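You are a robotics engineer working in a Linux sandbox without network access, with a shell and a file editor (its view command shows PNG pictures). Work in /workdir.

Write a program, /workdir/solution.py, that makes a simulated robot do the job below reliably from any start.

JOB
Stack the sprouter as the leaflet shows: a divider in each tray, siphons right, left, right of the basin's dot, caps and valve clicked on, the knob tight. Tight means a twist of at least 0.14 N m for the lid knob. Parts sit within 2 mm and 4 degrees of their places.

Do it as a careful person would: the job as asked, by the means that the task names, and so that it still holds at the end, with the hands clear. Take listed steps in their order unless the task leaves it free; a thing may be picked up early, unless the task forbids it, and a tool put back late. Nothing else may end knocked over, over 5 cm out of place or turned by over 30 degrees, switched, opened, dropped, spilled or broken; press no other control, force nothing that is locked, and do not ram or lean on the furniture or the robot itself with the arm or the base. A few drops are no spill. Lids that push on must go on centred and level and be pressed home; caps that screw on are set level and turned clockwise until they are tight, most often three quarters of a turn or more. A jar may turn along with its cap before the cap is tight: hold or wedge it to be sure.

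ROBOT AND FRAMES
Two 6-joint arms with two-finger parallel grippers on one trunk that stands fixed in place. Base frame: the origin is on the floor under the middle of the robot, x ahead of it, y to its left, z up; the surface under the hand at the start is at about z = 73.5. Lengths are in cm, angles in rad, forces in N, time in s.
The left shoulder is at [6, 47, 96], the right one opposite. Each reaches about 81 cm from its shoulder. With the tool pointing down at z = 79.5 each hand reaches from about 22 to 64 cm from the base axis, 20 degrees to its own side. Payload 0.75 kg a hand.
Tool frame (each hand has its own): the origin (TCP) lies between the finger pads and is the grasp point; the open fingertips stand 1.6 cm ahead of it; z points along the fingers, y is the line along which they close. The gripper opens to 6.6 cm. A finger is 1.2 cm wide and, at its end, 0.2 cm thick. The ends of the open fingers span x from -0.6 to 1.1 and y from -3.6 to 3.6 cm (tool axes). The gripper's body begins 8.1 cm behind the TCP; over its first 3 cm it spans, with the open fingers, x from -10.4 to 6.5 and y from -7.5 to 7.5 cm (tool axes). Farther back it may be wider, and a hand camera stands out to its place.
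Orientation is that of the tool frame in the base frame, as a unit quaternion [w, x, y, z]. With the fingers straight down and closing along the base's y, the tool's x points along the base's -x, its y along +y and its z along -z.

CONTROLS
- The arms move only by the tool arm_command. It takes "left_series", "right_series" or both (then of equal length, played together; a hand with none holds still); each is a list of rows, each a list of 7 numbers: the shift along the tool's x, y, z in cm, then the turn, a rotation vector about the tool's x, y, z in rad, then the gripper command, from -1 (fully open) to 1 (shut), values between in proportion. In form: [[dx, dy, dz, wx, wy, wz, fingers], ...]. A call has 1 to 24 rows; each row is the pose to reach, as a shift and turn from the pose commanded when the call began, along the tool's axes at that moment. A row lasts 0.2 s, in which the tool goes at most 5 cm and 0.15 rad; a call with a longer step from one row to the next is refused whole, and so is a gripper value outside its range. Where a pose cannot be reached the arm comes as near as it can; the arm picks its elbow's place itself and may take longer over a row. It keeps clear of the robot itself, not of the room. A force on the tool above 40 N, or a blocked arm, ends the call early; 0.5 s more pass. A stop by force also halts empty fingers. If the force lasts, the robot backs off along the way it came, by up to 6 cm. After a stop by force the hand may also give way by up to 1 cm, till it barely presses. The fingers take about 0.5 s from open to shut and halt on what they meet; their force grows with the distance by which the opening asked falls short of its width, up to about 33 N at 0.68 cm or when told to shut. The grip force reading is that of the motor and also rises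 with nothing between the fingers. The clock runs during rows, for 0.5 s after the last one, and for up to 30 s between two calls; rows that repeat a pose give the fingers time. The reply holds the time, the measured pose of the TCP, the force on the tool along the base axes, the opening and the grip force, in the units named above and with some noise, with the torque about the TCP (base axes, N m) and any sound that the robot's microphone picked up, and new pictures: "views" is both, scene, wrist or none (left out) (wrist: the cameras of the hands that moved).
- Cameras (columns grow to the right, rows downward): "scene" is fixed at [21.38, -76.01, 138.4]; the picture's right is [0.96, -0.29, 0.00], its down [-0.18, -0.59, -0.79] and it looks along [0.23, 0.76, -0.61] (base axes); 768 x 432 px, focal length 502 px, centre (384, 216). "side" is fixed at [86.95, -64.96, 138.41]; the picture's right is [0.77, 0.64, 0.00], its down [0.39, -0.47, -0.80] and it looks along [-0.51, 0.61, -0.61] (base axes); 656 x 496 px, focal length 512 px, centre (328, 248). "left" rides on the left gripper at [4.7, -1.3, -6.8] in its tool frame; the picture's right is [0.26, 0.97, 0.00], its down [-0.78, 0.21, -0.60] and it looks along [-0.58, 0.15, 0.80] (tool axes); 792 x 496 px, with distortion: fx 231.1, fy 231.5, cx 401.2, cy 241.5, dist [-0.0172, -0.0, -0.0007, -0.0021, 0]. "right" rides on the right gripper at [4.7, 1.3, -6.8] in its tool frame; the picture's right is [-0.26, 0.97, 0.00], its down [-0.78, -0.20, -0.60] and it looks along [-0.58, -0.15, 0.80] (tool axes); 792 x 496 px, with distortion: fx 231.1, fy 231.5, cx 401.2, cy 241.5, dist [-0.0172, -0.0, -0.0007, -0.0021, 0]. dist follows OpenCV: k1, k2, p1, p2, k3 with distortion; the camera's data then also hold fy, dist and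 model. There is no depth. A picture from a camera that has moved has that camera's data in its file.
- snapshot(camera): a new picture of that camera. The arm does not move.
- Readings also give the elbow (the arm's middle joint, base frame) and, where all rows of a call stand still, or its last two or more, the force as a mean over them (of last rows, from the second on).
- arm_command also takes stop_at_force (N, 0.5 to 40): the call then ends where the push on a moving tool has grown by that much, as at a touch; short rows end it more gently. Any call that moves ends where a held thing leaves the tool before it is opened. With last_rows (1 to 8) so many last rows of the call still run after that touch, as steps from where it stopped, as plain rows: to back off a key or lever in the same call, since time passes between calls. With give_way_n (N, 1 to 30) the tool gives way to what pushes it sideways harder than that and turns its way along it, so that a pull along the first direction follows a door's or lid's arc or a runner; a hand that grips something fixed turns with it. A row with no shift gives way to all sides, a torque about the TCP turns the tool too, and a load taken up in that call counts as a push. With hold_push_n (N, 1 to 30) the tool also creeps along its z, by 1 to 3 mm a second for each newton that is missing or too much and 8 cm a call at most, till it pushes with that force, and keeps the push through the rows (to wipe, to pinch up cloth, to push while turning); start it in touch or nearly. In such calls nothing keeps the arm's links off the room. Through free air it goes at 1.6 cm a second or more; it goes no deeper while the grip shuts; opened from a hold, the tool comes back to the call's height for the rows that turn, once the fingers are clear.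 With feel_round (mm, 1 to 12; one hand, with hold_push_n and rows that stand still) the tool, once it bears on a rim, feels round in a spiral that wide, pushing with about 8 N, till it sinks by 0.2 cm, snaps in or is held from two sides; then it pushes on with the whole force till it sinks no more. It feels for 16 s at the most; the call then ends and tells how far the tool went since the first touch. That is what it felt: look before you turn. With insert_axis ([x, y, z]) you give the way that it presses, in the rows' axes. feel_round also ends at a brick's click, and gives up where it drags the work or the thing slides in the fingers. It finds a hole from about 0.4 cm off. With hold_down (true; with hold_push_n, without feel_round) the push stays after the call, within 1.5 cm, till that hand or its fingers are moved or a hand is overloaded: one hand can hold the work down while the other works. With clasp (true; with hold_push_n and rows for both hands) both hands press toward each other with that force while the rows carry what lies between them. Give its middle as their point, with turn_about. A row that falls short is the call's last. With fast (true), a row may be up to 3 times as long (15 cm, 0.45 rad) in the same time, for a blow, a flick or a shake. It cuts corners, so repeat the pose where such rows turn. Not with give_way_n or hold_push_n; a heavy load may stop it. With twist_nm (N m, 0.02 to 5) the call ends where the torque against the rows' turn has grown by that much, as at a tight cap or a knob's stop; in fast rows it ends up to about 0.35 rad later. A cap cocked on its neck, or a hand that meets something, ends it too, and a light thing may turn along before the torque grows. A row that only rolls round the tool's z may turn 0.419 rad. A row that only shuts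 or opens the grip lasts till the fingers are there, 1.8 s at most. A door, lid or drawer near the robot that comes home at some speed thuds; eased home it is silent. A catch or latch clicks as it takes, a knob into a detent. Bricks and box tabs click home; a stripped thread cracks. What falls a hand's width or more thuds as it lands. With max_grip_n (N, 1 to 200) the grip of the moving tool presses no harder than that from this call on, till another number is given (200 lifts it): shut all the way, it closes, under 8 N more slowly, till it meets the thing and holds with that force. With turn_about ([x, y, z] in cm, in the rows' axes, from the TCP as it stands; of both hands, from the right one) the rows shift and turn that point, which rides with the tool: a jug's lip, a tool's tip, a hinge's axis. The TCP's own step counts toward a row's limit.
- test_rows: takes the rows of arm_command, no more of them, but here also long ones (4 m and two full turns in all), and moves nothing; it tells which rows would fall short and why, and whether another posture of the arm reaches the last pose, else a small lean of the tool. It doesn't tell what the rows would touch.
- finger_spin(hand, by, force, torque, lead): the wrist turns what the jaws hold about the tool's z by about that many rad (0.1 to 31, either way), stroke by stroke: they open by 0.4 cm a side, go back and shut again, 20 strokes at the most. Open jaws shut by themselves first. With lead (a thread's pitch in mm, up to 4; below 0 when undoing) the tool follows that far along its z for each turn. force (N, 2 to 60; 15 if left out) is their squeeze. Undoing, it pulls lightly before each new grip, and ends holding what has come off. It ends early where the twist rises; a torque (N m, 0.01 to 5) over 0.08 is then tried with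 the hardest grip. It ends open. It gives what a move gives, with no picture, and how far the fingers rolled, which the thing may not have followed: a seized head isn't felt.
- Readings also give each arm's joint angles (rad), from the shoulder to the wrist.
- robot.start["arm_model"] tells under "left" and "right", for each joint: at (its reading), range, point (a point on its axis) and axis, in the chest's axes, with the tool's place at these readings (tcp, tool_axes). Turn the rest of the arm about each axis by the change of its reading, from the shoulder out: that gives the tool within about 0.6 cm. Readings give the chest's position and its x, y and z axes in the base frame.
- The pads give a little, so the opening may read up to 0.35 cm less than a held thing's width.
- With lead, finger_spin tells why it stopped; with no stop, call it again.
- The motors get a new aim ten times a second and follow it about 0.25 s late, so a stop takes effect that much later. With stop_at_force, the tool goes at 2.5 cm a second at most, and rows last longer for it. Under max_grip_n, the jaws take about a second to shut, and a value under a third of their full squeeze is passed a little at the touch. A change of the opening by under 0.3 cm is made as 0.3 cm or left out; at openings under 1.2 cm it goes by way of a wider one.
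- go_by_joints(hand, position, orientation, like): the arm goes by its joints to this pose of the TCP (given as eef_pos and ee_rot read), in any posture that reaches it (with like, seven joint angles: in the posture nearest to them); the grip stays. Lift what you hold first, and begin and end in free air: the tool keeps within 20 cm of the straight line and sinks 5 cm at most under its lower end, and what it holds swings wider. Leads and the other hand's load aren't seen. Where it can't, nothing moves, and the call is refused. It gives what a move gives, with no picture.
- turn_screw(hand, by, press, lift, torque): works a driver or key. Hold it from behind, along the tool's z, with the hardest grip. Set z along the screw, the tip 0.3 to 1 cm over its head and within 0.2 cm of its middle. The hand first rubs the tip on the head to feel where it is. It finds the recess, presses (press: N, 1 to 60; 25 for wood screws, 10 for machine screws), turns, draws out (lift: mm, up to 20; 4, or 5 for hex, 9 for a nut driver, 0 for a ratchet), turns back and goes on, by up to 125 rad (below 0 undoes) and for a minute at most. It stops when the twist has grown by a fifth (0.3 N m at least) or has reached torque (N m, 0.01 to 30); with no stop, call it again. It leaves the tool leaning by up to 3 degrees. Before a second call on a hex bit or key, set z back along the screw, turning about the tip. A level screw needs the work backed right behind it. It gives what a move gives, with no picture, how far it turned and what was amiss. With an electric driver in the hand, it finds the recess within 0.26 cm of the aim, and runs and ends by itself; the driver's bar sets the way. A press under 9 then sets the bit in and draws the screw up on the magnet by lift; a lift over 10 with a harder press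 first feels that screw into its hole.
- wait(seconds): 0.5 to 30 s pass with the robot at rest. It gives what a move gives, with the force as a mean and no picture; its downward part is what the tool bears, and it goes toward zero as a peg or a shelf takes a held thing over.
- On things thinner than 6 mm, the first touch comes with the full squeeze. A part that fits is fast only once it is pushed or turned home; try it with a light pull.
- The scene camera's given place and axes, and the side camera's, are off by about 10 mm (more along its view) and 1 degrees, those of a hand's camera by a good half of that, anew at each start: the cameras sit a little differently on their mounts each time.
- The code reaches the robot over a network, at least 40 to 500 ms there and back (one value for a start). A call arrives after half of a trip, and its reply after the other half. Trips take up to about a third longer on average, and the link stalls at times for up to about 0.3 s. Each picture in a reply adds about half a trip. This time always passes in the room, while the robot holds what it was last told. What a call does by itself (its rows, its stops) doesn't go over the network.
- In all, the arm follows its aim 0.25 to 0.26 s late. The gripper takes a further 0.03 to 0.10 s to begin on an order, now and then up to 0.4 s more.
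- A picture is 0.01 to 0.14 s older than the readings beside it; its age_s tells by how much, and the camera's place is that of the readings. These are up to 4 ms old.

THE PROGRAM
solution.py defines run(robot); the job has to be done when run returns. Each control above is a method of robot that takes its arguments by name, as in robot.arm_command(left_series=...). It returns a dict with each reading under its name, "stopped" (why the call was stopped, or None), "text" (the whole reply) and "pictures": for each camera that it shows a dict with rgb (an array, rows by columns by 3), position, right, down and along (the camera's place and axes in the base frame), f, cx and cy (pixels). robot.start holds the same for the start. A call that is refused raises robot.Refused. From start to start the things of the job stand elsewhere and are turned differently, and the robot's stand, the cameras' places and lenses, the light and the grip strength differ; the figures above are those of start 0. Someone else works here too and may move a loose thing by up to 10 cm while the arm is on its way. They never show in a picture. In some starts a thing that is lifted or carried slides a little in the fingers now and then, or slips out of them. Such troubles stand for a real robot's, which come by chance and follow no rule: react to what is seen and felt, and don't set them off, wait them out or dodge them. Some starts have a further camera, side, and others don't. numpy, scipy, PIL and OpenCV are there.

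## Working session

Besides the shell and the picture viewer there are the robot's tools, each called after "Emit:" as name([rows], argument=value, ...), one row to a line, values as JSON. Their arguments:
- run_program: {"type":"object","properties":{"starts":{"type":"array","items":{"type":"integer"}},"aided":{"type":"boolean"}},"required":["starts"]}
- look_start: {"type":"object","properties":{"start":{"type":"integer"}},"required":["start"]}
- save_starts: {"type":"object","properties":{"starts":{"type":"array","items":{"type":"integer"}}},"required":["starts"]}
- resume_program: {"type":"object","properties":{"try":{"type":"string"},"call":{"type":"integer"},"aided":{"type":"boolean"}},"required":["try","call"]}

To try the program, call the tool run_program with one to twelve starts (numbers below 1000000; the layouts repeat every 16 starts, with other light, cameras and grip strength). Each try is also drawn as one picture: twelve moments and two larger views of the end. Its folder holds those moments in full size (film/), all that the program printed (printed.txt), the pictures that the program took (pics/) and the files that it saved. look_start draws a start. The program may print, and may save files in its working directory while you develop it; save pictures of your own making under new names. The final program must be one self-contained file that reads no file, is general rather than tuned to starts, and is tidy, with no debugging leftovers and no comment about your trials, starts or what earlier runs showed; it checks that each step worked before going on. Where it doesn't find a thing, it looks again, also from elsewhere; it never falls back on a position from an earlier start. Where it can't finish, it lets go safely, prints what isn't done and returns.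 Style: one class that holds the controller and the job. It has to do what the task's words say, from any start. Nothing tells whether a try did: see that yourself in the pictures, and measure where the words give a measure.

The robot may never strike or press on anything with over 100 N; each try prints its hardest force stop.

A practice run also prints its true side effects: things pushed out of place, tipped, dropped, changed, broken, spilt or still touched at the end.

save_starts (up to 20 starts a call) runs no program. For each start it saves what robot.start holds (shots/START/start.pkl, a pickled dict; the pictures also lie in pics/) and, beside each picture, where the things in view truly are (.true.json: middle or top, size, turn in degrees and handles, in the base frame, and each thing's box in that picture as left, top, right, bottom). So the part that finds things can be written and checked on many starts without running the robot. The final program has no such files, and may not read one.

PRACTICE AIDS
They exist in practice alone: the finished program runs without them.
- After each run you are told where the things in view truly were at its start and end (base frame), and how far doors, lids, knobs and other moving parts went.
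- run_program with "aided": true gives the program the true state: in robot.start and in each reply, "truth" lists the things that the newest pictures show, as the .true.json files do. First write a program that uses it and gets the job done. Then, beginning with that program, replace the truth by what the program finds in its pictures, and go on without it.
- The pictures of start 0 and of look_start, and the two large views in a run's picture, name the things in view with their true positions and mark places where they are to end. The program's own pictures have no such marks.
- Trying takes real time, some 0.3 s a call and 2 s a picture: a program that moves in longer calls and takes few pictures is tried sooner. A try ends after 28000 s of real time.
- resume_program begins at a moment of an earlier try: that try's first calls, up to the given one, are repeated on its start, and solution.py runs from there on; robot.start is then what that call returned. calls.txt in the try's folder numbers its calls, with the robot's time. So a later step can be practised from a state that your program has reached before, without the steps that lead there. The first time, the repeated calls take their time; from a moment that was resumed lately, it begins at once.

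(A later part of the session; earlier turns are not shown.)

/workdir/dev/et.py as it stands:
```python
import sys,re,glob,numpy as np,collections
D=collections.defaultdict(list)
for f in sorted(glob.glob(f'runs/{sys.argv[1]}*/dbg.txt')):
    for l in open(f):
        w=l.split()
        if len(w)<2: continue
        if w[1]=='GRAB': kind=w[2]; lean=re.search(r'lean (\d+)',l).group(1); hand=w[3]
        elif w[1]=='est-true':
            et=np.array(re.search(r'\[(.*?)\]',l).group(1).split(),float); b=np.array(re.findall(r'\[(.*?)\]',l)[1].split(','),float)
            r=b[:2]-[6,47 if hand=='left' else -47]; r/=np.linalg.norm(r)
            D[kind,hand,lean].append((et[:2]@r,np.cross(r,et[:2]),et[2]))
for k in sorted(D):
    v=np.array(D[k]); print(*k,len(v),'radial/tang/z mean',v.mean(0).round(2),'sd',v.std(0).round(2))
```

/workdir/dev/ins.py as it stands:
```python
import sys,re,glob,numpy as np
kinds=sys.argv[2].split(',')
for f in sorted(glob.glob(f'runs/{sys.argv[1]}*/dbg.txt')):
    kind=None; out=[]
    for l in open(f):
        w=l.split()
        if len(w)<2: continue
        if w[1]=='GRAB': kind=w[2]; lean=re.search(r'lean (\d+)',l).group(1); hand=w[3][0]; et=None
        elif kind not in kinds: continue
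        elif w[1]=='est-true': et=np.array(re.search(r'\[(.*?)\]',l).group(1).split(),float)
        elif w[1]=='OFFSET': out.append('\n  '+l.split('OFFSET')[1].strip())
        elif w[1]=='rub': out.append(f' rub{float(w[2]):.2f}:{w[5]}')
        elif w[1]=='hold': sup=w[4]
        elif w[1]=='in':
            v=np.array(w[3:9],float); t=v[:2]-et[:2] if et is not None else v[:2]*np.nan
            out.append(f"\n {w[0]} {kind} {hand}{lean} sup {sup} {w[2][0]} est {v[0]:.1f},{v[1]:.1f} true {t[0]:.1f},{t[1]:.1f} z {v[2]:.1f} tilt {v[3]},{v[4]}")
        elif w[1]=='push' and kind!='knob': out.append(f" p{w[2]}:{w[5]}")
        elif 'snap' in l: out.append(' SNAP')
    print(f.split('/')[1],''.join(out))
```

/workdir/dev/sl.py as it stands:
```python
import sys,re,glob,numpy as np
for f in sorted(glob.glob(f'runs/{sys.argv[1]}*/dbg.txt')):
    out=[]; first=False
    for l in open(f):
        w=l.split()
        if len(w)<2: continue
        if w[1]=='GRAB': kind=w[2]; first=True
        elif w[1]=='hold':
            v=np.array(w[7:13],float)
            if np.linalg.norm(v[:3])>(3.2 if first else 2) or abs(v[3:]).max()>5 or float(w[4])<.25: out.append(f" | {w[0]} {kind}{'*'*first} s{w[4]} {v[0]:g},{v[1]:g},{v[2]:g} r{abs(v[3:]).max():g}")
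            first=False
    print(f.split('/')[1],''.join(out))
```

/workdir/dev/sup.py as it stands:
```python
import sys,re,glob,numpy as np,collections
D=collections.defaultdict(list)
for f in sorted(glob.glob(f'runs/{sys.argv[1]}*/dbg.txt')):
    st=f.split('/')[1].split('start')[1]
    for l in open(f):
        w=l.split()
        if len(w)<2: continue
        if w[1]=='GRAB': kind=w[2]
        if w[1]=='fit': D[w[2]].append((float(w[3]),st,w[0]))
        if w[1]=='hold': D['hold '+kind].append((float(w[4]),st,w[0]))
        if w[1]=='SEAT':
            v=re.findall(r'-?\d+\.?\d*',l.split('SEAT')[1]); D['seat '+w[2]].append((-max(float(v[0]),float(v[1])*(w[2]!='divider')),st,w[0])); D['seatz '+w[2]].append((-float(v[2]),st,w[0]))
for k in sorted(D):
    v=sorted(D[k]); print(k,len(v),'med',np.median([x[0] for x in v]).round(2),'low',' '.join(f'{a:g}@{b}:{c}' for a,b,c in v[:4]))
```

Emit:
run_program(starts=[0,6,9,10,11,12,13,14,15], aided=true)

```text
start 0: the program ran to its end; ended at 1343 s after 574 calls; force stops 0; side effects: none; picture: runs/022_start0/film.png
truly, at the start (base frame, cm): sprouter basin middle [49.9, 3.4, 75.5], turned -93.0 degrees; seed tray middle [35.9, 29.8, 76.3], turned -94.0 degrees; tray divider middle [51.9, -33.9, 75.6], turned -94.0 degrees; seed tray middle [35.9, 51.3, 76.2], turned 57.0 degrees; tray divider middle [51.7, -37.3, 75.6], turned -94.0 degrees; seed tray middle [50.8, 28.7, 76.3], turned -94.0 degrees; tray divider middle [51.4, -40.8, 75.6], turned -94.0 degrees; water tank middle [52.0, 43.2, 76.8], turned -94.0 degrees; sprouter lid middle [34.9, 0.1, 75.1], turned 86.0 degrees; siphon cap middle [39.6, -21.3, 75.3], turned 9.0 degrees; siphon cap middle [41.6, -24.6, 75.5], turned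 -94.0 degrees; siphon cap middle [41.2, -29.6, 75.5], turned -94.0 degrees; drip valve middle [29.5, -20.7, 74.5], turned 15.0 degrees; lid knob middle [35.3, -27.6, 75.9], turned 51.0 degrees; sprouter parts board middle [45.7, -29.9, 74.4], turned -94.0 degrees; sprouter parts board middle [43.9, 36.5, 74.0], turned -94.0 degrees
truly, at the end (base frame, cm): sprouter basin middle [34.2, -2.0, 75.5], turned -90.0 degrees; seed tray middle [34.2, -2.0, 78.8], turned -90.0 degrees; tray divider middle [34.2, -2.0, 78.7], turned 90.0 degrees; seed tray middle [34.3, -1.9, 85.0], turned -90.0 degrees; tray divider middle [34.3, -1.9, 81.8], turned 90.0 degrees; seed tray middle [34.2, -2.0, 81.9], turned 90.0 degrees; tray divider middle [34.3, -1.9, 84.9], turned 90.0 degrees; water tank middle [34.3, -1.9, 88.6], turned 180.0 degrees; sprouter lid middle [34.3, -1.9, 92.0], turned -1.0 degrees; siphon cap middle [34.2, 0.8, 81.7], turned -86.0 degrees; siphon cap middle [34.2, -4.8, 78.6], turned 31.0 degrees; siphon cap middle [34.3, -4.7, 84.8], turned 25.0 degrees; drip valve middle [34.3, -1.9, 88.3], turned 121.0 degrees; lid knob middle [34.3, -1.9, 94.1], turned 169.0 degrees; sprouter parts board middle [43.9, 36.5, 74.0], turned -94.0 degrees; sprouter parts board middle [45.7, -29.9, 74.4], turned -94.0 degrees
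Mishap: the cap is not where it was

start 6: the program ran to its end; ended at 886 s after 385 calls; force stops 0; side effects: none; picture: runs/022_start6/film.png
truly, at the start (base frame, cm): sprouter basin middle [50.7, -0.7, 75.5], turned -105.0 degrees; seed tray middle [42.2, 22.6, 76.3], turned -91.0 degrees; tray divider middle [58.0, -38.2, 75.6], turned -90.0 degrees; seed tray middle [41.7, 39.9, 76.3], turned -55.0 degrees; tray divider middle [58.0, -41.7, 75.6], turned -90.0 degrees; seed tray middle [57.2, 22.4, 76.3], turned -91.0 degrees; tray divider middle [58.0, -45.2, 75.6], turned -90.0 degrees; water tank middle [61.9, 43.6, 76.7], turned 90.0 degrees; sprouter lid middle [59.7, -22.7, 76.1], turned -137.0 degrees; siphon cap middle [47.0, -24.7, 75.5], turned -90.0 degrees; siphon cap middle [44.0, -28.5, 75.3], turned 99.0 degrees; siphon cap middle [47.0, -34.7, 75.5], turned -90.0 degrees; drip valve middle [34.4, -31.5, 74.5], turned 173.0 degrees; lid knob middle [41.5, -33.9, 75.9], turned 83.0 degrees; sprouter parts board middle [51.5, -34.7, 74.4], turned -90.0 degrees; sprouter parts board middle [49.8, 29.8, 74.0], turned -91.0 degrees
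truly, at the end (base frame, cm): sprouter basin middle [39.4, -3.2, 75.5], turned -87.0 degrees; seed tray middle [39.4, -3.2, 78.8], turned -87.0 degrees; tray divider middle [39.4, -3.2, 78.7], turned -87.0 degrees; seed tray middle [39.3, -3.3, 85.0], turned -87.0 degrees; tray divider middle [39.4, -3.3, 81.8], turned 93.0 degrees; seed tray middle [39.3, -3.3, 81.9], turned 93.0 degrees; tray divider middle [58.0, -45.2, 75.6], turned -90.0 degrees; water tank middle [61.9, 43.6, 76.7], turned 90.0 degrees; sprouter lid middle [59.7, -22.7, 76.1], turned -137.0 degrees; siphon cap middle [39.5, -6.0, 78.6], turned 2.0 degrees; siphon cap middle [39.2, -0.5, 81.7], turned 16.0 degrees; siphon cap middle [40.1, -4.8, 84.6], turned -26.0 degrees; drip valve middle [40.7, -43.9, 75.9], turned -112.0 degrees; lid knob middle [41.5, -33.9, 75.9], turned 83.0 degrees; sprouter parts board middle [51.5, -34.7, 74.4], turned -90.0 degrees; sprouter parts board middle [49.8, 29.8, 74.0], turned -91.0 degrees
Mishap: the basin is not where it was
Mishap: the tray does not sit in its place
Mishap: the cap did not click
Mishap: no way to take the cap
Mishap: no way to take the cap
Mishap: no way to take the cap
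Mishap: no way to take the cap
Mishap: no way to take the cap
Mishap: no way to take the cap
Mishap: no way to take the cap
Mishap: no way to take the cap
Mishap: no way to take the cap
Mishap: no way to take the cap
Mishap: no way to take the cap

start 9: the program ran to its end; ended at 391 s after 139 calls; force stops 0; side effects: none; picture: runs/022_start9/film.png
truly, at the start (base frame, cm): sprouter basin middle [48.7, 5.0, 75.5], turned -72.0 degrees; seed tray middle [36.6, 25.8, 76.3], turned -95.0 degrees; tray divider middle [53.5, -31.4, 75.6], turned -76.0 degrees; seed tray middle [34.7, 43.7, 76.3], turned 179.0 degrees; tray divider middle [54.3, -34.8, 75.6], turned -76.0 degrees; seed tray middle [51.5, 24.6, 76.3], turned -95.0 degrees; tray divider middle [55.1, -38.2, 75.6], turned -76.0 degrees; water tank middle [56.3, 47.2, 76.6], turned 22.0 degrees; sprouter lid middle [48.8, -13.0, 75.9], turned 41.0 degrees; siphon cap middle [37.7, -20.5, 75.3], turned 6.0 degrees; siphon cap middle [33.7, -23.5, 75.3], turned 35.0 degrees; siphon cap middle [40.8, -32.1, 75.3], turned 53.0 degrees; drip valve middle [26.5, -21.4, 74.5], turned -162.0 degrees; lid knob middle [32.4, -30.1, 75.9], turned 77.0 degrees; sprouter parts board middle [46.3, -29.5, 74.4], turned -76.0 degrees; sprouter parts board middle [44.7, 32.5, 74.0], turned -95.0 degrees
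truly, at the end (base frame, cm): sprouter basin middle [34.1, -1.2, 75.5], turned -87.0 degrees; seed tray middle [36.6, 25.8, 76.3], turned -95.0 degrees; tray divider middle [53.5, -31.4, 75.6], turned -76.0 degrees; seed tray middle [34.7, 43.7, 76.3], turned 179.0 degrees; tray divider middle [54.3, -34.8, 75.6], turned -76.0 degrees; seed tray middle [51.5, 24.6, 76.3], turned -95.0 degrees; tray divider middle [55.1, -38.2, 75.6], turned -76.0 degrees; water tank middle [56.3, 47.2, 76.6], turned 22.0 degrees; sprouter lid middle [48.8, -13.0, 75.9], turned 41.0 degrees; siphon cap middle [38.1, -25.6, 75.5], turned 85.0 degrees; siphon cap middle [40.9, -37.7, 75.5], turned -18.0 degrees; siphon cap middle [40.7, -32.0, 75.5], turned -35.0 degrees; drip valve middle [26.5, -21.4, 74.5], turned -162.0 degrees; lid knob middle [32.4, -30.1, 75.9], turned 77.0 degrees; sprouter parts board middle [44.7, 32.5, 74.0], turned -95.0 degrees; sprouter parts board middle [46.3, -29.5, 74.4], turned -76.0 degrees
Mishap: no way to take the valve
Mishap: no way to take the valve
Mishap: no way to take the valve
Mishap: no way to take the valve
Mishap: no way to take the valve
Mishap: no way to take the valve
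Mishap: no way to take the valve
Mishap: no way to take the valve
Mishap: no way to take the valve
Mishap: no way to take the valve
Mishap: no way to take the valve
Mishap: no way to take the valve

start 10: the program ran to its end; ended at 1468 s after 569 calls; force stops 0; side effects: none; picture: runs/022_start10/film.png
truly, at the start (base frame, cm): sprouter basin middle [48.5, -0.9, 75.5], turned -117.0 degrees; seed tray middle [39.3, 18.7, 76.3], turned -81.0 degrees; tray divider middle [50.0, -36.7, 75.6], turned -92.0 degrees; seed tray middle [39.1, 38.5, 76.3], turned -84.0 degrees; tray divider middle [49.9, -40.2, 75.6], turned -92.0 degrees; seed tray middle [54.1, 21.0, 76.3], turned -81.0 degrees; tray divider middle [49.8, -43.7, 75.6], turned -92.0 degrees; water tank middle [54.7, 37.3, 76.8], turned 124.0 degrees; sprouter lid middle [48.2, -26.6, 76.1], turned -174.0 degrees; siphon cap middle [38.4, -20.5, 75.3], turned 42.0 degrees; siphon cap middle [38.3, -28.3, 75.3], turned -96.0 degrees; siphon cap middle [39.1, -32.9, 75.5], turned -92.0 degrees; drip valve middle [34.4, -20.9, 75.5], turned -44.0 degrees; lid knob middle [29.6, -34.2, 75.9], turned 85.0 degrees; sprouter parts board middle [43.6, -33.1, 74.4], turned -92.0 degrees; sprouter parts board middle [45.5, 27.1, 74.0], turned -81.0 degrees
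truly, at the end (base frame, cm): sprouter basin middle [33.6, -2.4, 75.5], turned -93.0 degrees; seed tray middle [33.7, -2.3, 78.8], turned -93.0 degrees; tray divider middle [33.7, -2.3, 78.7], turned 87.0 degrees; seed tray middle [33.7, -2.3, 85.0], turned -94.0 degrees; tray divider middle [33.7, -2.3, 81.8], turned 87.0 degrees; seed tray middle [33.7, -2.3, 81.9], turned 87.0 degrees; tray divider middle [33.7, -2.3, 84.9], turned 87.0 degrees; water tank middle [33.7, -2.3, 88.6], turned -4.0 degrees; sprouter lid middle [33.7, -2.3, 92.0], turned 175.0 degrees; siphon cap middle [33.5, -5.1, 78.6], turned -43.0 degrees; siphon cap middle [33.9, 0.5, 81.7], turned 19.0 degrees; siphon cap middle [33.5, -5.1, 84.8], turned -57.0 degrees; drip valve middle [33.7, -2.3, 88.3], turned 7.0 degrees; lid knob middle [33.7, -2.3, 94.1], turned -69.0 degrees; sprouter parts board middle [43.6, -33.1, 74.4], turned -92.0 degrees; sprouter parts board middle [45.5, 27.1, 74.0], turned -81.0 degrees
Mishap: the cap is not where it was

start 11: the program ran to its end; ended at 1291 s after 558 calls; force stops 0; side effects: none; picture: runs/022_start11/film.png
truly, at the start (base frame, cm): sprouter basin middle [45.1, 12.7, 75.5], turned -108.0 degrees; seed tray middle [38.8, 34.9, 76.3], turned -98.0 degrees; tray divider middle [50.8, -17.5, 75.6], turned -95.0 degrees; seed tray middle [41.9, 52.6, 76.3], turned 69.0 degrees; tray divider middle [50.5, -21.0, 75.6], turned -95.0 degrees; seed tray middle [53.7, 32.9, 76.3], turned -98.0 degrees; tray divider middle [50.2, -24.5, 75.6], turned -95.0 degrees; water tank middle [60.2, 52.6, 76.8], turned -7.0 degrees; sprouter lid middle [55.2, -6.8, 76.1], turned -100.0 degrees; siphon cap middle [41.1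, -3.0, 75.5], turned -95.0 degrees; siphon cap middle [40.6, -8.0, 75.5], turned -95.0 degrees; siphon cap middle [40.2, -13.0, 75.5], turned -95.0 degrees; drip valve middle [35.7, -0.6, 75.5], turned -18.0 degrees; lid knob middle [30.7, -13.0, 75.9], turned 127.0 degrees; sprouter parts board middle [44.7, -13.4, 74.4], turned -95.0 degrees; sprouter parts board middle [47.3, 41.1, 74.0], turned -98.0 degrees
truly, at the end (base frame, cm): sprouter basin middle [32.9, 10.4, 75.5], turned -89.0 degrees; seed tray middle [32.8, 10.4, 78.8], turned -89.0 degrees; tray divider middle [32.8, 10.4, 78.7], turned -89.0 degrees; seed tray middle [32.8, 10.5, 85.0], turned -90.0 degrees; tray divider middle [32.8, 10.5, 81.8], turned -90.0 degrees; seed tray middle [32.8, 10.5, 81.9], turned 90.0 degrees; tray divider middle [32.8, 10.5, 84.9], turned -90.0 degrees; water tank middle [32.7, 10.5, 88.6], turned 0.0 degrees; sprouter lid middle [32.7, 10.5, 92.0], turned -90.0 degrees; siphon cap middle [32.9, 7.6, 78.6], turned -95.0 degrees; siphon cap middle [32.8, 13.3, 81.7], turned 57.0 degrees; siphon cap middle [32.8, 7.7, 84.8], turned 174.0 degrees; drip valve middle [32.8, 10.5, 88.3], turned -12.0 degrees; lid knob middle [32.7, 10.5, 94.1], turned 127.0 degrees; sprouter parts board middle [47.3, 41.1, 74.0], turned -98.0 degrees; napkin middle [63.1, -44.4, 75.7], its own corners [[73.9, -44.6, 74.1], [64.1, -40.8, 73.5], [52.1, -41.8, 73.6], [61.0, -50.2, 73.6]], 16% lying open
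Mishap: the cap did not click
Mishap: the cap is not where it was

start 12: the program ran to its end; ended at 1372 s after 555 calls; force stops 0; side effects: none; picture: runs/022_start12/film.png
truly, at the start (base frame, cm): sprouter basin middle [48.5, 2.2, 75.5], turned -86.0 degrees; seed tray middle [40.1, 25.9, 76.3], turned -88.0 degrees; tray divider middle [52.3, -33.0, 75.6], turned -87.0 degrees; seed tray middle [39.3, 44.2, 76.3], turned 126.0 degrees; tray divider middle [52.5, -36.5, 75.6], turned -87.0 degrees; seed tray middle [55.1, 26.5, 76.3], turned -88.0 degrees; tray divider middle [52.7, -40.0, 75.6], turned -87.0 degrees; water tank middle [62.9, 42.0, 76.7], turned 163.0 degrees; sprouter lid middle [55.2, -22.4, 76.1], turned 82.0 degrees; siphon cap middle [40.5, -20.2, 75.5], turned -87.0 degrees; siphon cap middle [40.8, -25.2, 75.5], turned -87.0 degrees; siphon cap middle [41.1, -30.2, 75.5], turned -87.0 degrees; drip valve middle [27.4, -25.3, 74.5], turned -180.0 degrees; lid knob middle [38.1, -37.8, 75.9], turned 59.0 degrees; sprouter parts board middle [45.6, -29.9, 74.4], turned -87.0 degrees; sprouter parts board middle [47.3, 33.5, 74.0], turned -88.0 degrees
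truly, at the end (base frame, cm): sprouter basin middle [33.4, -1.7, 75.5], turned -88.0 degrees; seed tray middle [33.5, -1.7, 78.8], turned -88.0 degrees; tray divider middle [33.5, -1.6, 78.7], turned 91.0 degrees; seed tray middle [33.5, -1.7, 85.0], turned -89.0 degrees; tray divider middle [33.5, -1.6, 81.8], turned 91.0 degrees; seed tray middle [33.5, -1.7, 81.9], turned 91.0 degrees; tray divider middle [33.5, -1.7, 84.9], turned 91.0 degrees; water tank middle [33.5, -1.7, 88.6], turned 91.0 degrees; sprouter lid middle [33.4, -1.8, 92.0], turned 90.0 degrees; siphon cap middle [33.5, -4.5, 78.6], turned -144.0 degrees; siphon cap middle [33.4, 1.1, 81.7], turned 35.0 degrees; siphon cap middle [33.5, -4.5, 84.8], turned -116.0 degrees; drip valve middle [33.5, -1.7, 88.3], turned -33.0 degrees; lid knob middle [33.4, -1.8, 94.1], turned -176.0 degrees; sprouter parts board middle [47.3, 33.5, 74.0], turned -88.0 degrees; sprouter parts board middle [45.6, -29.9, 74.4], turned -87.0 degrees
Mishap: the divider is not where it was
Mishap: the cap is not where it was

start 13: the program ran to its end; ended at 1295 s after 527 calls; force stops 0; side effects: none; picture: runs/022_start13/film.png
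truly, at the start (base frame, cm): sprouter basin middle [49.2, 14.9, 75.5], turned -93.0 degrees; seed tray middle [38.0, 38.8, 76.3], turned -99.0 degrees; tray divider middle [52.1, -21.2, 75.6], turned -92.0 degrees; seed tray middle [40.4, 61.3, 76.1], turned -158.0 degrees; tray divider middle [52.0, -24.7, 75.6], turned -92.0 degrees; seed tray middle [52.8, 36.4, 76.3], turned -99.0 degrees; tray divider middle [51.9, -28.1, 75.6], turned -92.0 degrees; water tank middle [60.2, 56.1, 76.8], turned -14.0 degrees; sprouter lid middle [52.4, -1.8, 75.9], turned -13.0 degrees; siphon cap middle [41.5, -7.3, 75.5], turned -92.0 degrees; siphon cap middle [41.0, -13.9, 75.3], turned 179.0 degrees; siphon cap middle [41.2, -17.3, 75.5], turned -92.0 degrees; drip valve middle [37.0, -10.2, 75.5], turned 91.0 degrees; lid knob middle [35.6, -25.1, 75.9], turned -89.0 degrees; sprouter parts board middle [45.7, -17.5, 74.4], turned -92.0 degrees; sprouter parts board middle [46.6, 44.8, 74.0], turned -99.0 degrees
truly, at the end (base frame, cm): sprouter basin middle [33.7, 5.5, 75.5], turned -89.0 degrees; seed tray middle [33.7, 5.5, 78.8], turned -90.0 degrees; tray divider middle [33.8, 5.5, 78.7], turned -90.0 degrees; seed tray middle [33.8, 5.6, 85.0], turned -90.0 degrees; tray divider middle [33.8, 5.6, 81.8], turned -90.0 degrees; seed tray middle [33.8, 5.5, 81.9], turned 90.0 degrees; tray divider middle [33.8, 5.6, 84.9], turned -90.0 degrees; water tank middle [33.8, 5.6, 88.6], turned -90.0 degrees; sprouter lid middle [33.8, 5.6, 92.0], turned -1.0 degrees; drip valve middle [33.8, 5.6, 88.3], turned 40.0 degrees; lid knob middle [33.8, 5.6, 94.1], turned 151.0 degrees; sprouter parts board middle [46.6, 44.8, 74.0], turned -99.0 degrees; sprouter parts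 board middle [45.8, -17.4, 74.4], turned -92.0 degrees; napkin middle [63.1, -44.3, 75.7], its own corners [[73.9, -44.6, 74.1], [64.1, -40.8, 73.5], [52.1, -41.8, 73.6], [61.1, -50.2, 73.6]], 16% lying open

start 14: the program ran to its end; ended at 2173 s after 927 calls; force stops 0; side effects: none; picture: runs/022_start14/film.png
truly, at the start (base frame, cm): sprouter basin middle [47.8, 4.5, 75.5], turned -82.0 degrees; seed tray middle [38.8, 28.8, 76.3], turned -86.0 degrees; tray divider middle [51.7, -30.7, 75.6], turned -100.0 degrees; seed tray middle [33.5, 50.9, 76.1], turned -174.0 degrees; tray divider middle [51.1, -34.1, 75.6], turned -100.0 degrees; seed tray middle [53.7, 29.8, 76.3], turned -86.0 degrees; tray divider middle [50.6, -37.6, 75.6], turned -100.0 degrees; water tank middle [46.9, 51.7, 76.6], turned -178.0 degrees; sprouter lid middle [53.9, -17.5, 76.1], turned 81.0 degrees; siphon cap middle [43.1, -15.5, 75.5], turned -100.0 degrees; siphon cap middle [42.4, -23.4, 75.3], turned -62.0 degrees; siphon cap middle [41.0, -27.8, 75.3], turned -8.0 degrees; drip valve middle [38.0, -23.1, 75.5], turned 97.0 degrees; lid knob middle [35.4, -32.6, 75.9], turned 151.0 degrees; sprouter parts board middle [45.9, -26.1, 74.4], turned -100.0 degrees; sprouter parts board middle [45.8, 36.6, 74.0], turned -86.0 degrees
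truly, at the end (base frame, cm): sprouter basin middle [34.3, -1.6, 75.5], turned -88.0 degrees; seed tray middle [38.8, 28.8, 76.3], turned -86.0 degrees; tray divider middle [51.8, -30.6, 75.6], turned -100.0 degrees; seed tray middle [33.5, 50.9, 76.1], turned -174.0 degrees; tray divider middle [51.2, -34.1, 75.6], turned -100.0 degrees; seed tray middle [53.7, 29.8, 76.3], turned -86.0 degrees; tray divider middle [50.6, -37.5, 75.6], turned -100.0 degrees; water tank middle [46.9, 51.7, 76.6], turned -178.0 degrees; sprouter lid middle [54.0, -17.5, 76.1], turned 81.0 degrees; siphon cap middle [43.2, -15.5, 75.5], turned -100.0 degrees; siphon cap middle [43.5, -23.7, 75.3], turned -150.0 degrees; siphon cap middle [45.2, -43.5, 74.5], turned -48.0 degrees; drip valve middle [37.9, -23.1, 75.5], turned -172.0 degrees; lid knob middle [35.5, -32.5, 75.9], turned 151.0 degrees; sprouter parts board middle [45.8, 36.6, 74.0], turned -86.0 degrees; sprouter parts board middle [46.0, -26.1, 74.4], turned -100.0 degrees
Mishap: the cap is not upright
Mishap: the cap is not upright
Mishap: the cap is not upright
Mishap: the cap is not upright
Mishap: the cap is not upright
Mishap: the cap is not upright
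Mishap: the cap is not upright
Mishap: the cap is not upright
Mishap: the cap is not upright
Mishap: the cap is not upright
Mishap: the cap is not upright
Mishap: the cap is not upright

start 15: the program ran to its end; ended at 458 s after 196 calls; force stops 0; side effects: none; picture: runs/022_start15/film.png
truly, at the start (base frame, cm): sprouter basin middle [48.5, 3.3, 75.5], turned -98.0 degrees; seed tray middle [37.6, 28.7, 76.3], turned -97.0 degrees; tray divider middle [51.8, -28.8, 75.6], turned -100.0 degrees; seed tray middle [42.8, 47.7, 76.3], turned -88.0 degrees; tray divider middle [51.2, -32.3, 75.6], turned -100.0 degrees; seed tray middle [52.5, 27.0, 76.3], turned -97.0 degrees; tray divider middle [50.6, -35.7, 75.6], turned -100.0 degrees; water tank middle [63.6, 42.3, 76.6], turned 145.0 degrees; sprouter lid middle [57.1, -19.9, 76.1], turned -81.0 degrees; siphon cap middle [43.9, -11.6, 75.3], turned 142.0 degrees; siphon cap middle [40.4, -20.0, 75.3], turned -22.0 degrees; siphon cap middle [41.6, -23.4, 75.5], turned -100.0 degrees; drip valve middle [30.3, -13.8, 74.9], turned 166.0 degrees; lid knob middle [30.0, -22.9, 74.9], turned 0.0 degrees; sprouter parts board middle [46.0, -24.2, 74.4], turned -100.0 degrees; sprouter parts board middle [45.9, 35.1, 74.0], turned -97.0 degrees
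truly, at the end (base frame, cm): sprouter basin middle [39.4, 4.8, 75.5], turned -89.0 degrees; seed tray middle [39.5, 4.8, 78.8], turned -89.0 degrees; tray divider middle [51.8, -28.8, 75.6], turned -100.0 degrees; seed tray middle [42.8, 47.7, 76.3], turned -88.0 degrees; tray divider middle [51.2, -32.3, 75.6], turned -100.0 degrees; seed tray middle [52.5, 27.0, 76.3], turned -97.0 degrees; tray divider middle [50.6, -35.7, 75.6], turned -100.0 degrees; water tank middle [63.6, 42.3, 76.6], turned 145.0 degrees; sprouter lid middle [57.1, -19.9, 76.1], turned -81.0 degrees; siphon cap middle [36.7, -24.3, 75.5], turned 96.0 degrees; siphon cap middle [39.5, 2.0, 78.7], turned -21.0 degrees; siphon cap middle [41.6, -23.4, 75.5], turned -100.0 degrees; drip valve middle [38.4, -30.6, 75.9], turned 5.0 degrees; lid knob middle [30.0, -22.9, 74.9], turned 0.0 degrees; sprouter parts board middle [45.9, 35.1, 74.0], turned -97.0 degrees; sprouter parts board middle [46.0, -24.2, 74.4], turned -100.0 degrees
Mishap: the cap did not click
Mishap: no way to take the cap
Mishap: no way to take the cap
Mishap: no way to take the cap
Mishap: no way to take the cap
Mishap: no way to take the cap
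Mishap: no way to take the cap
Mishap: no way to take the cap
Mishap: no way to take the cap
Mishap: no way to take the cap
Mishap: no way to take the cap
Mishap: no way to take the cap
```

```bash
cd /workdir
python3 dev/ins.py 022 cap,valve,knob | sed 's/ p10:[^ ]* p16:[^ ]* SNAP p22:[^ ]*/ SN22/; s/tilt/t/; s/ sup [0-9.]*//' | tr -d '\n' | sed 's/022_/\n/g; s/  \[/\n  [/g; s/ *0\. *\]/]/g'
```

```text
start0 
  [-1.19 -1.61] rub0.20:-5.7 180 cap r0 T est 0.5,0.9 true 0.6,-0.1 z -1.9 t -0.4,0.0 SN22
  [ 1.32 -1.5] rub0.20:-5.4 255 cap r0 T est -0.7,0.3 true -0.5,0.4 z -1.3 t -0.8,-0.6 SN22
  [ 1.99 -0.15] rub0.20:0.3 rub0.27:-0.2 rub0.33:-0.3 rub0.43:-1 332 cap r0 F est 4.1,6.3 true 3.6,5.8 z 8.0 t -1.5,-2.0 339 cap r0 T est 0.0,1.5 true 0.5,1.1 z -1.3 t -1.4,0.2 SN22
  [ 1.9  -0.61] rub0.20:-1.8 410 valve r0 T est -0.5,1.5 true -1.1,2.2 z 0.6 t -0.8,-0.5 p10:-0.1 p16:-0.2 p22:-2 SNAP p28:-3.9
  [1.38 1.44] rub0.20:-4.2 465 knob r0 T est -0.3,0.7 true -0.7,1.0 z -0.8 t -0.4,-0.1
start10 
  [-1.64 -1.14] rub0.20:-3.7 185 cap r0 T est 1.5,0.6 true 1.7,0.2 z -2.9 t -2.2,1.3 SN22
  [-1.66 -1.12] rub0.20:-4.4 257 cap r0 T est 0.5,0.0 true 1.4,-0.4 z -1.7 t -0.9,0.7 SN22
  [ 1.99 -0.18] rub0.20:-1.7 338 cap r0 T est 0.0,2.2 true -0.1,2.1 z 0.6 t -1.4,0.0 p10:0 p16:-0.1 p22:-0.3 p28:-0.2 SNAP p33:-10
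  [1.84 0.78] rub0.20:-1.5 410 valve r0 T est 0.2,0.2 true -0.3,-0.1 z -0.3 t -1.2,0.2 p10:0 p16:-0.6 p22:-1.4 SNAP p28:-4
  [-1.25 -1.56] 456 knob r0 T est 0.5,1.9 true -0.1,1.4 z 0.5 t -0.8,0.5
start11 
  [-1.88 -0.68] rub0.20:-5.9 143 cap l12 T est 1.3,0.8 true 1.9,0.3 z -2.3 t 0.2,1.1 SN22
  [0.39 1.96] rub0.20:0 rub0.27:-0.1 rub0.33:-0.7 rub0.43:-4.8 225 cap l24 T est 1.5,0.1 true 1.0,2.6 z 3.4 t 3.0,-0.1 p10:0.1 p16:-0.1 p22:0 p28:-0.1 p33:-0.5 SN22
  [1.95 0.44] 317 cap r12 T est 0.1,0.5 true 0.0,0.7 z -2.2 t -0.2,-0.3 SN22
  [-1.96 -0.37] rub0.20:-1.3 402 valve r24 T est 2.7,1.5 true 3.3,2.0 z 1.3 t -0.2,0.4 p10:-0.1 p16:-0.4 p22:-1.3 SNAP p28:-4.4
  [0.88 1.79] 448 knob l24 T est -0.9,-1.3 true -0.3,-0.9 z -0.1 t 0.7,0.3
start12 
  [ 0.74 -1.86] rub0.20:-5.2 123 cap r0 T est -0.7,1.5 true 0.0,1.2 z -1.5 t -1.4,-0.4 SN22
  [-1.03 -1.71] rub0.20:-5.4 207 cap r0 T est 0.2,1.1 true -0.6,0.6 z -1.8 t -1.5,-0.9 SN22
  [-0.98  1.74] rub0.20:-7.3 323 cap r0 T est 2.3,-1.2 true 2.5,-0.2 z -1.7 t 0.1,0.4 SN22
  [ 1.99 -0.23] 396 valve r0 T est -0.9,0.2 true -1.1,0.1 z 0.1 t -0.9,-0.2 p10:-0.1 p16:-0.4 p22:-1.5 SNAP p28:-4.1
  [ 1.77 -0.94] 442 knob r0 T est -0.6,1.1 true -0.8,1.6 z -0.6 t -0.6,-0.2
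start13 
  [ 0.86 -1.8] rub0.20:-8.1 157 cap r0 T est -0.3,0.8 true -0.7,0.1 z -1.7 t -2.6,-0.1 SN22
  [ 1.31 -1.51] rub0.20:-5.7 234 cap r12 T est 0.3,2.0 true 0.0,1.8 z -2.2 t 0.0,-0.8 SN22
  [ 1.08 -1.68] rub0.20:-9.2 306 cap r0 T est 0.1,1.6 true 0.8,0.9 z -2.0 t -0.1,0.1 SN22
  [1.93 0.51] 371 valve r12 T est -0.1,0.1 true 0.2,-0.2 z 1.8 t 0.7,-0.3 p10:-1.8 p16:-0.7 p22:-1.3 SNAP p28:-4.1
  [ 1.43 -1.4] 418 knob r24 T est -0.6,2.5 true -1.3,2.6 z 0.1 t -1.3,0.0
start14 
start15 
  [ 2.   -0.07] 185 cap r12 T est 0.2,1.9 true -0.2,1.8 z -5.6 t -7.7,-1.0 p10:-2.2 p16:-0.3 p22:-0.2 p28:-0.5 p33:-17.3
start6 
  [ 2.   -0.09] 196 cap r0 T est -1.2,-0.3 true -0.6,-0.3 z -2.0 t -0.1,-0.8 SN22
  [ 1.11 -1.66] 294 cap r0 T est -0.7,1.4 true -1.3,1.3 z -1.4 t -0.9,0.4 SN22
  [0.87 1.8] rub0.20:0 rub0.27:-0.7 rub0.33:-1.2 375 cap r0 T est 2.4,3.9 true 3.1,3.1 z 5.9 t 0.3,-0.7 p10:0 p16:-0.2 p22:-2.5 p28:-9.5 p33:-2.9
start9 
```

```bash
cd /workdir; awk '$1>=168 && $1<=196' runs/022_start15/dbg.txt | cut -c1-140 | head -36; echo; awk '$1>=368 && $1<=385' runs/022_start6/dbg.txt | cut -c1-140 | head -22; echo;  awk '$1>=322 && $1<=339' runs/022_start0/dbg.txt | cut -c1-140 | head -22
```

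```text
171   fit cap/2 0.73 seen 2.0: -0.3 -0.1 -0.6 0
171   orient cap True [ 0.25 -0.24] turned 0
171 GRAB cap right [ 37.6 -15.5  75.6] lean 12 to [39.7  1.8 79. ]
173   fit cap/1 0.76 seen 1.0: 0 0.1 -0.6 0
175   miss 0.2 0.2 1.2 -0.2 -0.5 0
177   hold w 1.45 0.49 seen 0.9: 0 0 -0.6 0 -0.7 0
180   fit tray/2 0.79 seen 1.7: -0.2 1.1 0.8 0 0 0
180   hold w 1.45 0.34 seen 0.8: -0.3 0 1 0 -0.8 0
182   hold w 1.45 0.37 seen 0.8: -4.7 0 15.4 0 -8.3 0
182   fit tray/2 0.67 seen 1.3: -0.1 0 -0.5 0 0 0.1
182   est-true [  0.4   0.1 -17.3] base [39.5, 5.0, 78.8] -90.0 0
182 OFFSET [ 2.   -0.07  0.  ]
182   hover 1.3 3.2 10.2 -7 -1.4 0
185   in True 0.2 1.9 -5.6 -7.7 -1 0 F [-3.2, -4.0, 1.9]
186   push 10 0.3 -0.6 -2.2 -0.2 -0.2 -0.1 F [5.2, 6.2, 8.8]
187   push 16 -0.1 0 -0.3 0 0 -0.1 F [2.1, 3.2, 13.5]
188   push 22 0 0.1 -0.2 0 0 -0.1 F [-3.0, -3.3, 16.8]
189   push 28 0.2 0.4 -0.5 0 0 -0.1 F [-4.5, -6.3, 23.8]
190   push 33 -3.5 -3.7 -17.3 -1.3 1.1 0.2 F [1.3, 1.5, 17.3]
193 MISHAP Mishap('the cap did not click')
193 MISHAP Mishap('no way to take the cap')
193 MISHAP Mishap('no way to take the cap')
193 MISHAP Mishap('no way to take the cap')
193 MISHAP Mishap('no way to take the cap')
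193 MISHAP Mishap('no way to take the cap')
193 MISHAP Mishap('no way to take the cap')
193 MISHAP Mishap('no way to take the cap')
193 MISHAP Mishap('no way to take the cap')
193 MISHAP Mishap('no way to take the cap')
193 MISHAP Mishap('no way to take the cap')
193 MISHAP Mishap('no way to take the cap')
196 END False 457.9 cpu 16.796348928 ['add a cap', 'add a divider', 'add a tray', 'add a cap', 'add a divider', 'add a tray', 'add a cap', '

369   rub 0.19999999999999998 0.2 0.4 0 -0.5 0 0 F [0.2, -0.5, 11.6]
371   rub 0.26666666666666666 0.5 0.8 -0.7 0.2 -0.4 0.2 F [3.8, 5.3, 13.2]
373   rub 0.3333333333333333 1.1 1.2 -1.2 0 -0.2 0.2 F [-1.9, -3.3, 10.5]
375   in True 2.4 3.9 5.9 0.3 -0.7 0.2 F [-1.0, -0.8, 12.2]
376   push 10 0.1 0.2 0 0 0 0 F [4.6, 5.6, 11.4]
377   push 16 0.1 0.1 -0.2 0 0 0 F [-1.1, -1.7, 12.2]
378   push 22 0.3 1.1 -2.5 0.3 -0.1 0 F [5.3, 6.1, 15.7]
379   push 28 -0.7 -0.4 -9.5 -0.6 0.3 0.2 F [1.5, 2.5, 16.1]
380   push 33 0.6 0.4 -2.9 0 0 0.1 F [-1.7, -4.9, 25.8]
383 MISHAP Mishap('the cap did not click')
383 MISHAP Mishap('no way to take the cap')
383 MISHAP Mishap('no way to take the cap')
383 MISHAP Mishap('no way to take the cap')
383 MISHAP Mishap('no way to take the cap')
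383 MISHAP Mishap('no way to take the cap')
383 MISHAP Mishap('no way to take the cap')
383 MISHAP Mishap('no way to take the cap')
383 MISHAP Mishap('no way to take the cap')
383 MISHAP Mishap('no way to take the cap')
383 MISHAP Mishap('no way to take the cap')
383 MISHAP Mishap('no way to take the cap')
385 END False 885.9 cpu 25.195808034 ['add a cap', 'add a divider', 'add a tank', 'add a valve', 'add a lid', 'add a knob', 'tighten the kno

323   hold w 1.45 0.42 seen 0.7: 0.2 0 0.1 0 -0.7 0
323   fit tray/2 0.54 seen 1.3: 0.1 0 -0.8 0 0 -0.2
323   est-true [ 0.5  0.5 -0.7] base [34.2, -2.0, 85.0] -89.0 0
323 OFFSET [ 1.99 -0.15  0.  ]
323   hover -2 3.7 24.8 0.7 -1 0.1
326   rub 0.19999999999999998 0.6 0.6 0.3 -0.2 -0.2 0.3 F [1.6, 1.1, 10.4]
328   rub 0.26666666666666666 0.6 1.1 -0.2 -0.2 -0.1 0.3 F [-2.2, -5.7, 9.0]
330   rub 0.3333333333333333 1 1.5 -0.3 -0.1 -0.3 0.3 F [0.7, 0.8, 13.4]
332   rub 0.43333333333333335 0.9 1.9 -1 0.1 -0.4 0.4 F [0.6, -0.1, 13.7]
332   in False 4.1 6.3 8 -1.5 -2 1.4 F [0.6, -0.1, 13.7]
335   fit tray/2 0.75 seen 1.9: -0.5 -2.1 0.7 0 0 0.1
335   hold w 1.45 0.44 seen 0.7: -1.2 0 -0.3 0 -9.3 0
337   hold w 1.45 0.38 seen 0.7: 0.6 0 -1.2 0 -0.9 0
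337   fit tray/2 0.71 seen 1.3: 0.2 0 0 0 0 0
337   est-true [-0.5  0.4  0.3] base [34.1, -2.2, 85.0] -89.0 0
337   hover 1 2.4 24.8 0.4 -1 0.1
339   in True 0 1.5 -1.3 -1.4 0.2 0.1 F [-4.6, -4.8, 6.7]
```

```bash
cd /workdir; python3 dev/sl.py 022 | cut -c1-700; awk '$1>=56 && $1<=175' runs/022_start14/dbg.txt | grep -E "GRAB|orient|MISHAP|fit cap/2" | cut -c1-110 | head -40
```

```text
022_start0  | 335 cap s0.44 -1.2,0,-0.3 r9.3
022_start10  | 203 divider s0.60 -1.5,0,2.8 r0.4 | 250 cap s0.26 -1.5,0,18.1 r5.9 | 298 tray s0.66 -0.4,0,2.7 r0.3 | 300 tray s0.80 0,0,3.8 r0 | 357 divider s0.59 -1.8,0,3.2 r0.4
022_start11 
022_start12  | 138 divider* s0.82 2.7,0,-2.1 r1
022_start13  | 203 tray s0.61 0,0,6 r0.1 | 275 tray s0.62 -1.2,0,3.4 r1.1
022_start14  | 468 cap* s0.64 -0.2,0,-3.8 r0.6
022_start15  | 182 cap s0.37 -4.7,0,15.4 r8.3
022_start6  | 217 divider s0.88 0.8,0,3.3 r0.3
022_start9 
59   fit cap/2 0.45 seen 1.5: -0.5 0 -0.9 1.9
59   orient cap True [0.95 0.23] turned 0
61   fit cap/2 0.65 seen 2.0: -0.2 0.1 0.2 0.1
61 GRAB cap right [ 40.9 -27.9  75.2] lean 0 to [ 40.8 -28.4  75.3]
77   fit cap/2 0.50 seen 1.5: 0.5 -0.1 -1.5 1
77   orient cap True [0.97 0.32] turned 0
79   fit cap/2 0.52 seen 3.0: 0.2 0.9 0.6 0.4
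79 GRAB cap right [ 40.8 -28.2  75.2] lean 41 to [ 44.8 -43.6  74.5]
93   fit cap/2 0.51 seen 1.5: -3.2 -1.8 -0.2 1.6
93   orient cap True [0.87 0.44] turned 0
95   fit cap/2 0.63 seen 2.0: 0.1 0.5 0.6 0.7
95 GRAB cap right [ 42.  -23.5  75.2] lean 0 to [ 43.2 -23.6  75.3]
112   fit cap/2 0.55 seen 1.5: 0 -0.9 -1.2 0.3
112   orient cap True [0.97 0.39] turned 0
114   fit cap/2 0.68 seen 2.0: -0.1 0.8 0.1 0.2
114 GRAB cap right [ 43.4 -23.3  75.2] lean 0 to [ 43.2 -23.6  75.3]
131   fit cap/2 0.49 seen 1.5: 0.2 -0.1 -1.4 0.6
131   orient cap True [0.94 0.31] turned 0
133   fit cap/2 0.71 seen 2.0: 0.1 0.2 0 0.2
133 GRAB cap right [ 43.3 -23.7  75.2] lean 0 to [ 43.2 -23.6  75.3]
146   fit cap/2 0.39 seen 1.5: 0.8 -0.8 -1.5 0.3
146   orient cap True [0.83 0.31] turned 0
148   fit cap/2 0.68 seen 2.0: 0 1.2 -0.2 0.8
148 GRAB cap right [ 43.1 -23.8  75.1] lean 0 to [ 43.2 -23.6  75.3]
161 MISHAP Mishap('the cap is not upright')
163   fit cap/2 0.44 seen 1.5: 0.5 -0.2 -1.5 0.9
163   orient cap True [0.95 0.35] turned 0
165   fit cap/2 0.67 seen 2.0: 0.2 0.5 0.1 0.7
165 GRAB cap right [ 43.6 -23.6  75.2] lean 0 to [ 43.2 -23.6  75.3]
```

```bash
cd /workdir; cat dev/tp.py; ls runs/022_start9/ck* runs/022_start14/ck*; tail -22 runs/022_start9/dbg.txt | cut -c1-120 | head -12; for s in 0 6 10 11 12; do echo "== $s"; grep -B3 -A4 -E "MISHAP.*(not where|not sit)" runs/022_start$s/dbg.txt | cut -c1-170 | grep -v "^--"; done
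```

```text
exec(open('/workdir/dev/off.py').read()); exec(open('/workdir/dev/harness.py').read())
def ck(pat):
    f=sorted(glob.glob(f'/workdir/runs/{pat}*.pkl'))[-1]; S=blank(); n,d=load(f); vars(S).update(d); S.latest={h:fat(S,v) for h,v in S.latest.items()}; return S
if __name__=='__main__':
  for s in (0,1,2,9,13,15):
    S=ck(f'012_start{s}/ck_stock'); B=S.parts[0]; t=time.time()
    F=S.free_places('basin',[p for p in S.parts if p.kind in('basin','lid')],.8); G=min(F,key=lambda P:max(norm(P[:2,3]-SHOULDER[h][:2]) for h in HANDS))
    print(s,len(F),G[:3,3],heading(G[:3,0])/DEG,[round(norm(G[:2,3]-SHOULDER[h][:2])) for h in HANDS],round(time.time()-t,2),S.table, B.pose[:3,3],heading(B.pose[:3,0])/DEG)
runs/022_start14/ck_basin1_54_172.9_33.51_-45.15.pkl
runs/022_start14/ck_stock_40_129.0_27.73_-45.08.pkl
runs/022_start9/ck_basin1_55_148.5_32.9_-45.13.pkl
runs/022_start9/ck_stock_40_109.9_27.86_-45.0.pkl
125   fit valve/2 0.37 seen 1.5: 0 -0.1 0.3 1.7
125   orient valve True [1.09 0.23] turned 0
125 MISHAP Mishap('no way to take the valve')
127   fit valve/2 0.40 seen 1.5: 0 0.2 -0.4 0.8
127   orient valve True [1.24 0.2 ] turned 0
127 MISHAP Mishap('no way to take the valve')
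129   fit valve/2 0.43 seen 1.5: -0.3 -0.3 0.1 1
129   orient valve True [1.17 0.28] turned 0
129 MISHAP Mishap('no way to take the valve')
131   fit valve/2 0.48 seen 1.5: 0 0.1 -0.2 0
131   orient valve True [1.36 0.25] turned 0
131 MISHAP Mishap('no way to take the valve')
== 0
148   fit tray/2 0.65 seen 1.8: -0.4 0.6 -0.9 0 0 0.2
148   SEAT tray [0.8 0.6] -0.8 [0.  0.  3.3] 0.0 0
153   fit cap/2 0.01 seen 2.0: -3.2 0.8 -1 0.9
153 MISHAP Mishap('the cap is not where it was')
157   fit cap/3 0.79 seen 3.0: 45.9 -19.9 -0.9 0.9
157   orient cap True [ 0.25 -0.04] turned 1
157 SEARCH cap True [ 45.7 -19.8  75.3] [-0.01 -0.01  1.  ] [([46.1, -26.6, 75.5], 0), ([45.4, -20.4, 75.5], 0), ([41.2, -29.6, 75.5], 0)]
161   fit cap/2 0.76 seen 2.0: -0.4 -0.6 1 0.5
== 6
43   fit basin/2 0.41 seen 1.8: 0.2 0.1 -0.2 0 0 0.1
43 GRAB basin right [51.4 -1.4 75.6] lean 12 to [39.2 -4.4 75.6]
45   fit basin/1 0.05 seen 0.7: 3 -5.5 -1.8 0 0 1
45 MISHAP Mishap('the basin is not where it was')
51   fit basin/3 0.04 seen 2.8: 23.2 -2.2 4.8 -0.7 -7.5 -4.5
51 SEARCH basin True [59.1  1.2 75.5] [-0. -0.  1.] [([58.4, 2.0, 75.5], 0)]
56   fit basin/2 0.51 seen 2.0: -0.2 -0.4 0.1 0 0.2 0
56 GRAB basin left [59.1  1.2 75.5] lean 24 to [39.2 -4.4 75.6]
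244   in True -0.3 1 1.2 0 0.6 0.2 F [-3.7, 5.0, 8.4]
249   fit tray/2 0.54 seen 1.6: -0.3 1 1.1 0.8 -1.7 0
249   SEAT tray [1.2 0.9] 3.7 [0.  0.  3.1] 180.0 0
249 MISHAP Mishap('the tray does not sit in its place')
254   fit tray/2 0.66 seen 1.8: -0.6 1.4 0 0.1 0 0.1
254   orient tray True [ 1.67 -0.12 -0.11  0.01] turned 0
254 GRAB tray right [40.2 -3.7 81.9] lean 0 to [40.2 -3.9 81.8]
256   fit tray/1 0.72 seen 0.7: 0 0 -0.1 0 0 0
== 10
310   fit tray/2 0.66 seen 1.8: -0.6 1.2 -0.4 0 0 0.2
310   SEAT tray [1.4 0.8] -0.4 [0.  0.1 3.1] -180.0 0
314   fit cap/2 0.01 seen 2.0: -5.6 2.5 -0.5 0.1
314 MISHAP Mishap('the cap is not where it was')
317   fit cap/3 0.13 seen 3.0: 30.2 27.8 -9.8 0.1
317   orient cap True [ 0.25 -0.09] turned 0
317 SEARCH cap True [ 38.1 -38.3  75.4] [-0.02 -0.01  1.  ] [([33.5, -5.1, 78.6], 0), ([33.6, 0.5, 81.7], 0), ([38.7, -38.2, 75.5], 0)]
319   fit cap/2 0.65 seen 2.0: -1.2 0.5 1.3 1.5
== 11
230   push 33 0.2 0.6 -0.5 0 0.2 -0.1 F [-5.1, 8.0, 27.9]
233 MISHAP Mishap('the cap did not click')
235   fit cap/2 0.31 seen 2.0: -1.9 1.1 -0.8 3.1
235 MISHAP Mishap('the cap is not where it was')
238   fit cap/3 0.53 seen 3.0: -0.5 0.7 0 14.1
238   orient cap False [0.25 0.16] turned 88
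238 SEARCH cap True [33.1 13.5 82.3] [-0.16  0.13  0.98] [([33.0, 7.6, 78.6], 0), ([32.8, 13.6, 82.4], 30), ([40.2, -13.0, 75.5], 0)]
240   fit cap/2 0.45 seen 2.0: -1.8 0.7 -1.5 11.9
== 12
228   hover 0.3 0.6 35.4 1 -0.4 0.1
231   in True -0.5 0.7 -1.4 -1.1 0.7 0.2 F [-5.6, -7.3, 8.3]
236   fit divider/2 0.22 seen 2.0: 2.5 -0.9 -3.6 0 0 0.7
236 MISHAP Mishap('the divider is not where it was')
241   fit divider/3 0.58 seen 3.0: 0.2 0.1 1.5 0 0 0.1
241 SEARCH divider True [34.3 -1.9 82. ] [-0.  0.  1.] [([33.5, -1.7, 78.7], 0), ([33.5, -1.7, 81.8], 0), ([52.7, -40.0, 75.6], 0)]
244   fit divider/2 0.50 seen 2.0: 1.3 -0.1 -3.9 0 0 -0.2
244 GRAB divider right [34.4 -1.9 81.6] lean 12 to [34.2 -1.9 81.8]
295 GRAB cap right [ 41.8 -30.3  75.4] lean 0 to [34.5 -4.6 85.1]
298   fit cap/1 0.76 seen 1.0: 1.5 -1.5 1.6 0
299   miss -0.1 0.3 -0.2 0.1 0.1 0.2
300 MISHAP Mishap('the cap is not where it was')
307   fit cap/3 0.72 seen 2.9: 48.2 -32.1 0.2 0
307   orient cap True [ 0.25 -0.04] turned 2
307 SEARCH cap True [ 46.6 -33.5  75.5] [-0.02  0.    1.  ] [([33.6, -4.5, 78.6], 0), ([33.4, 1.2, 81.7], 0), ([46.0, -33.3, 75.5], 0)]
309   fit cap/2 0.76 seen 2.0: 0.3 -0.1 0.1 1.3
```

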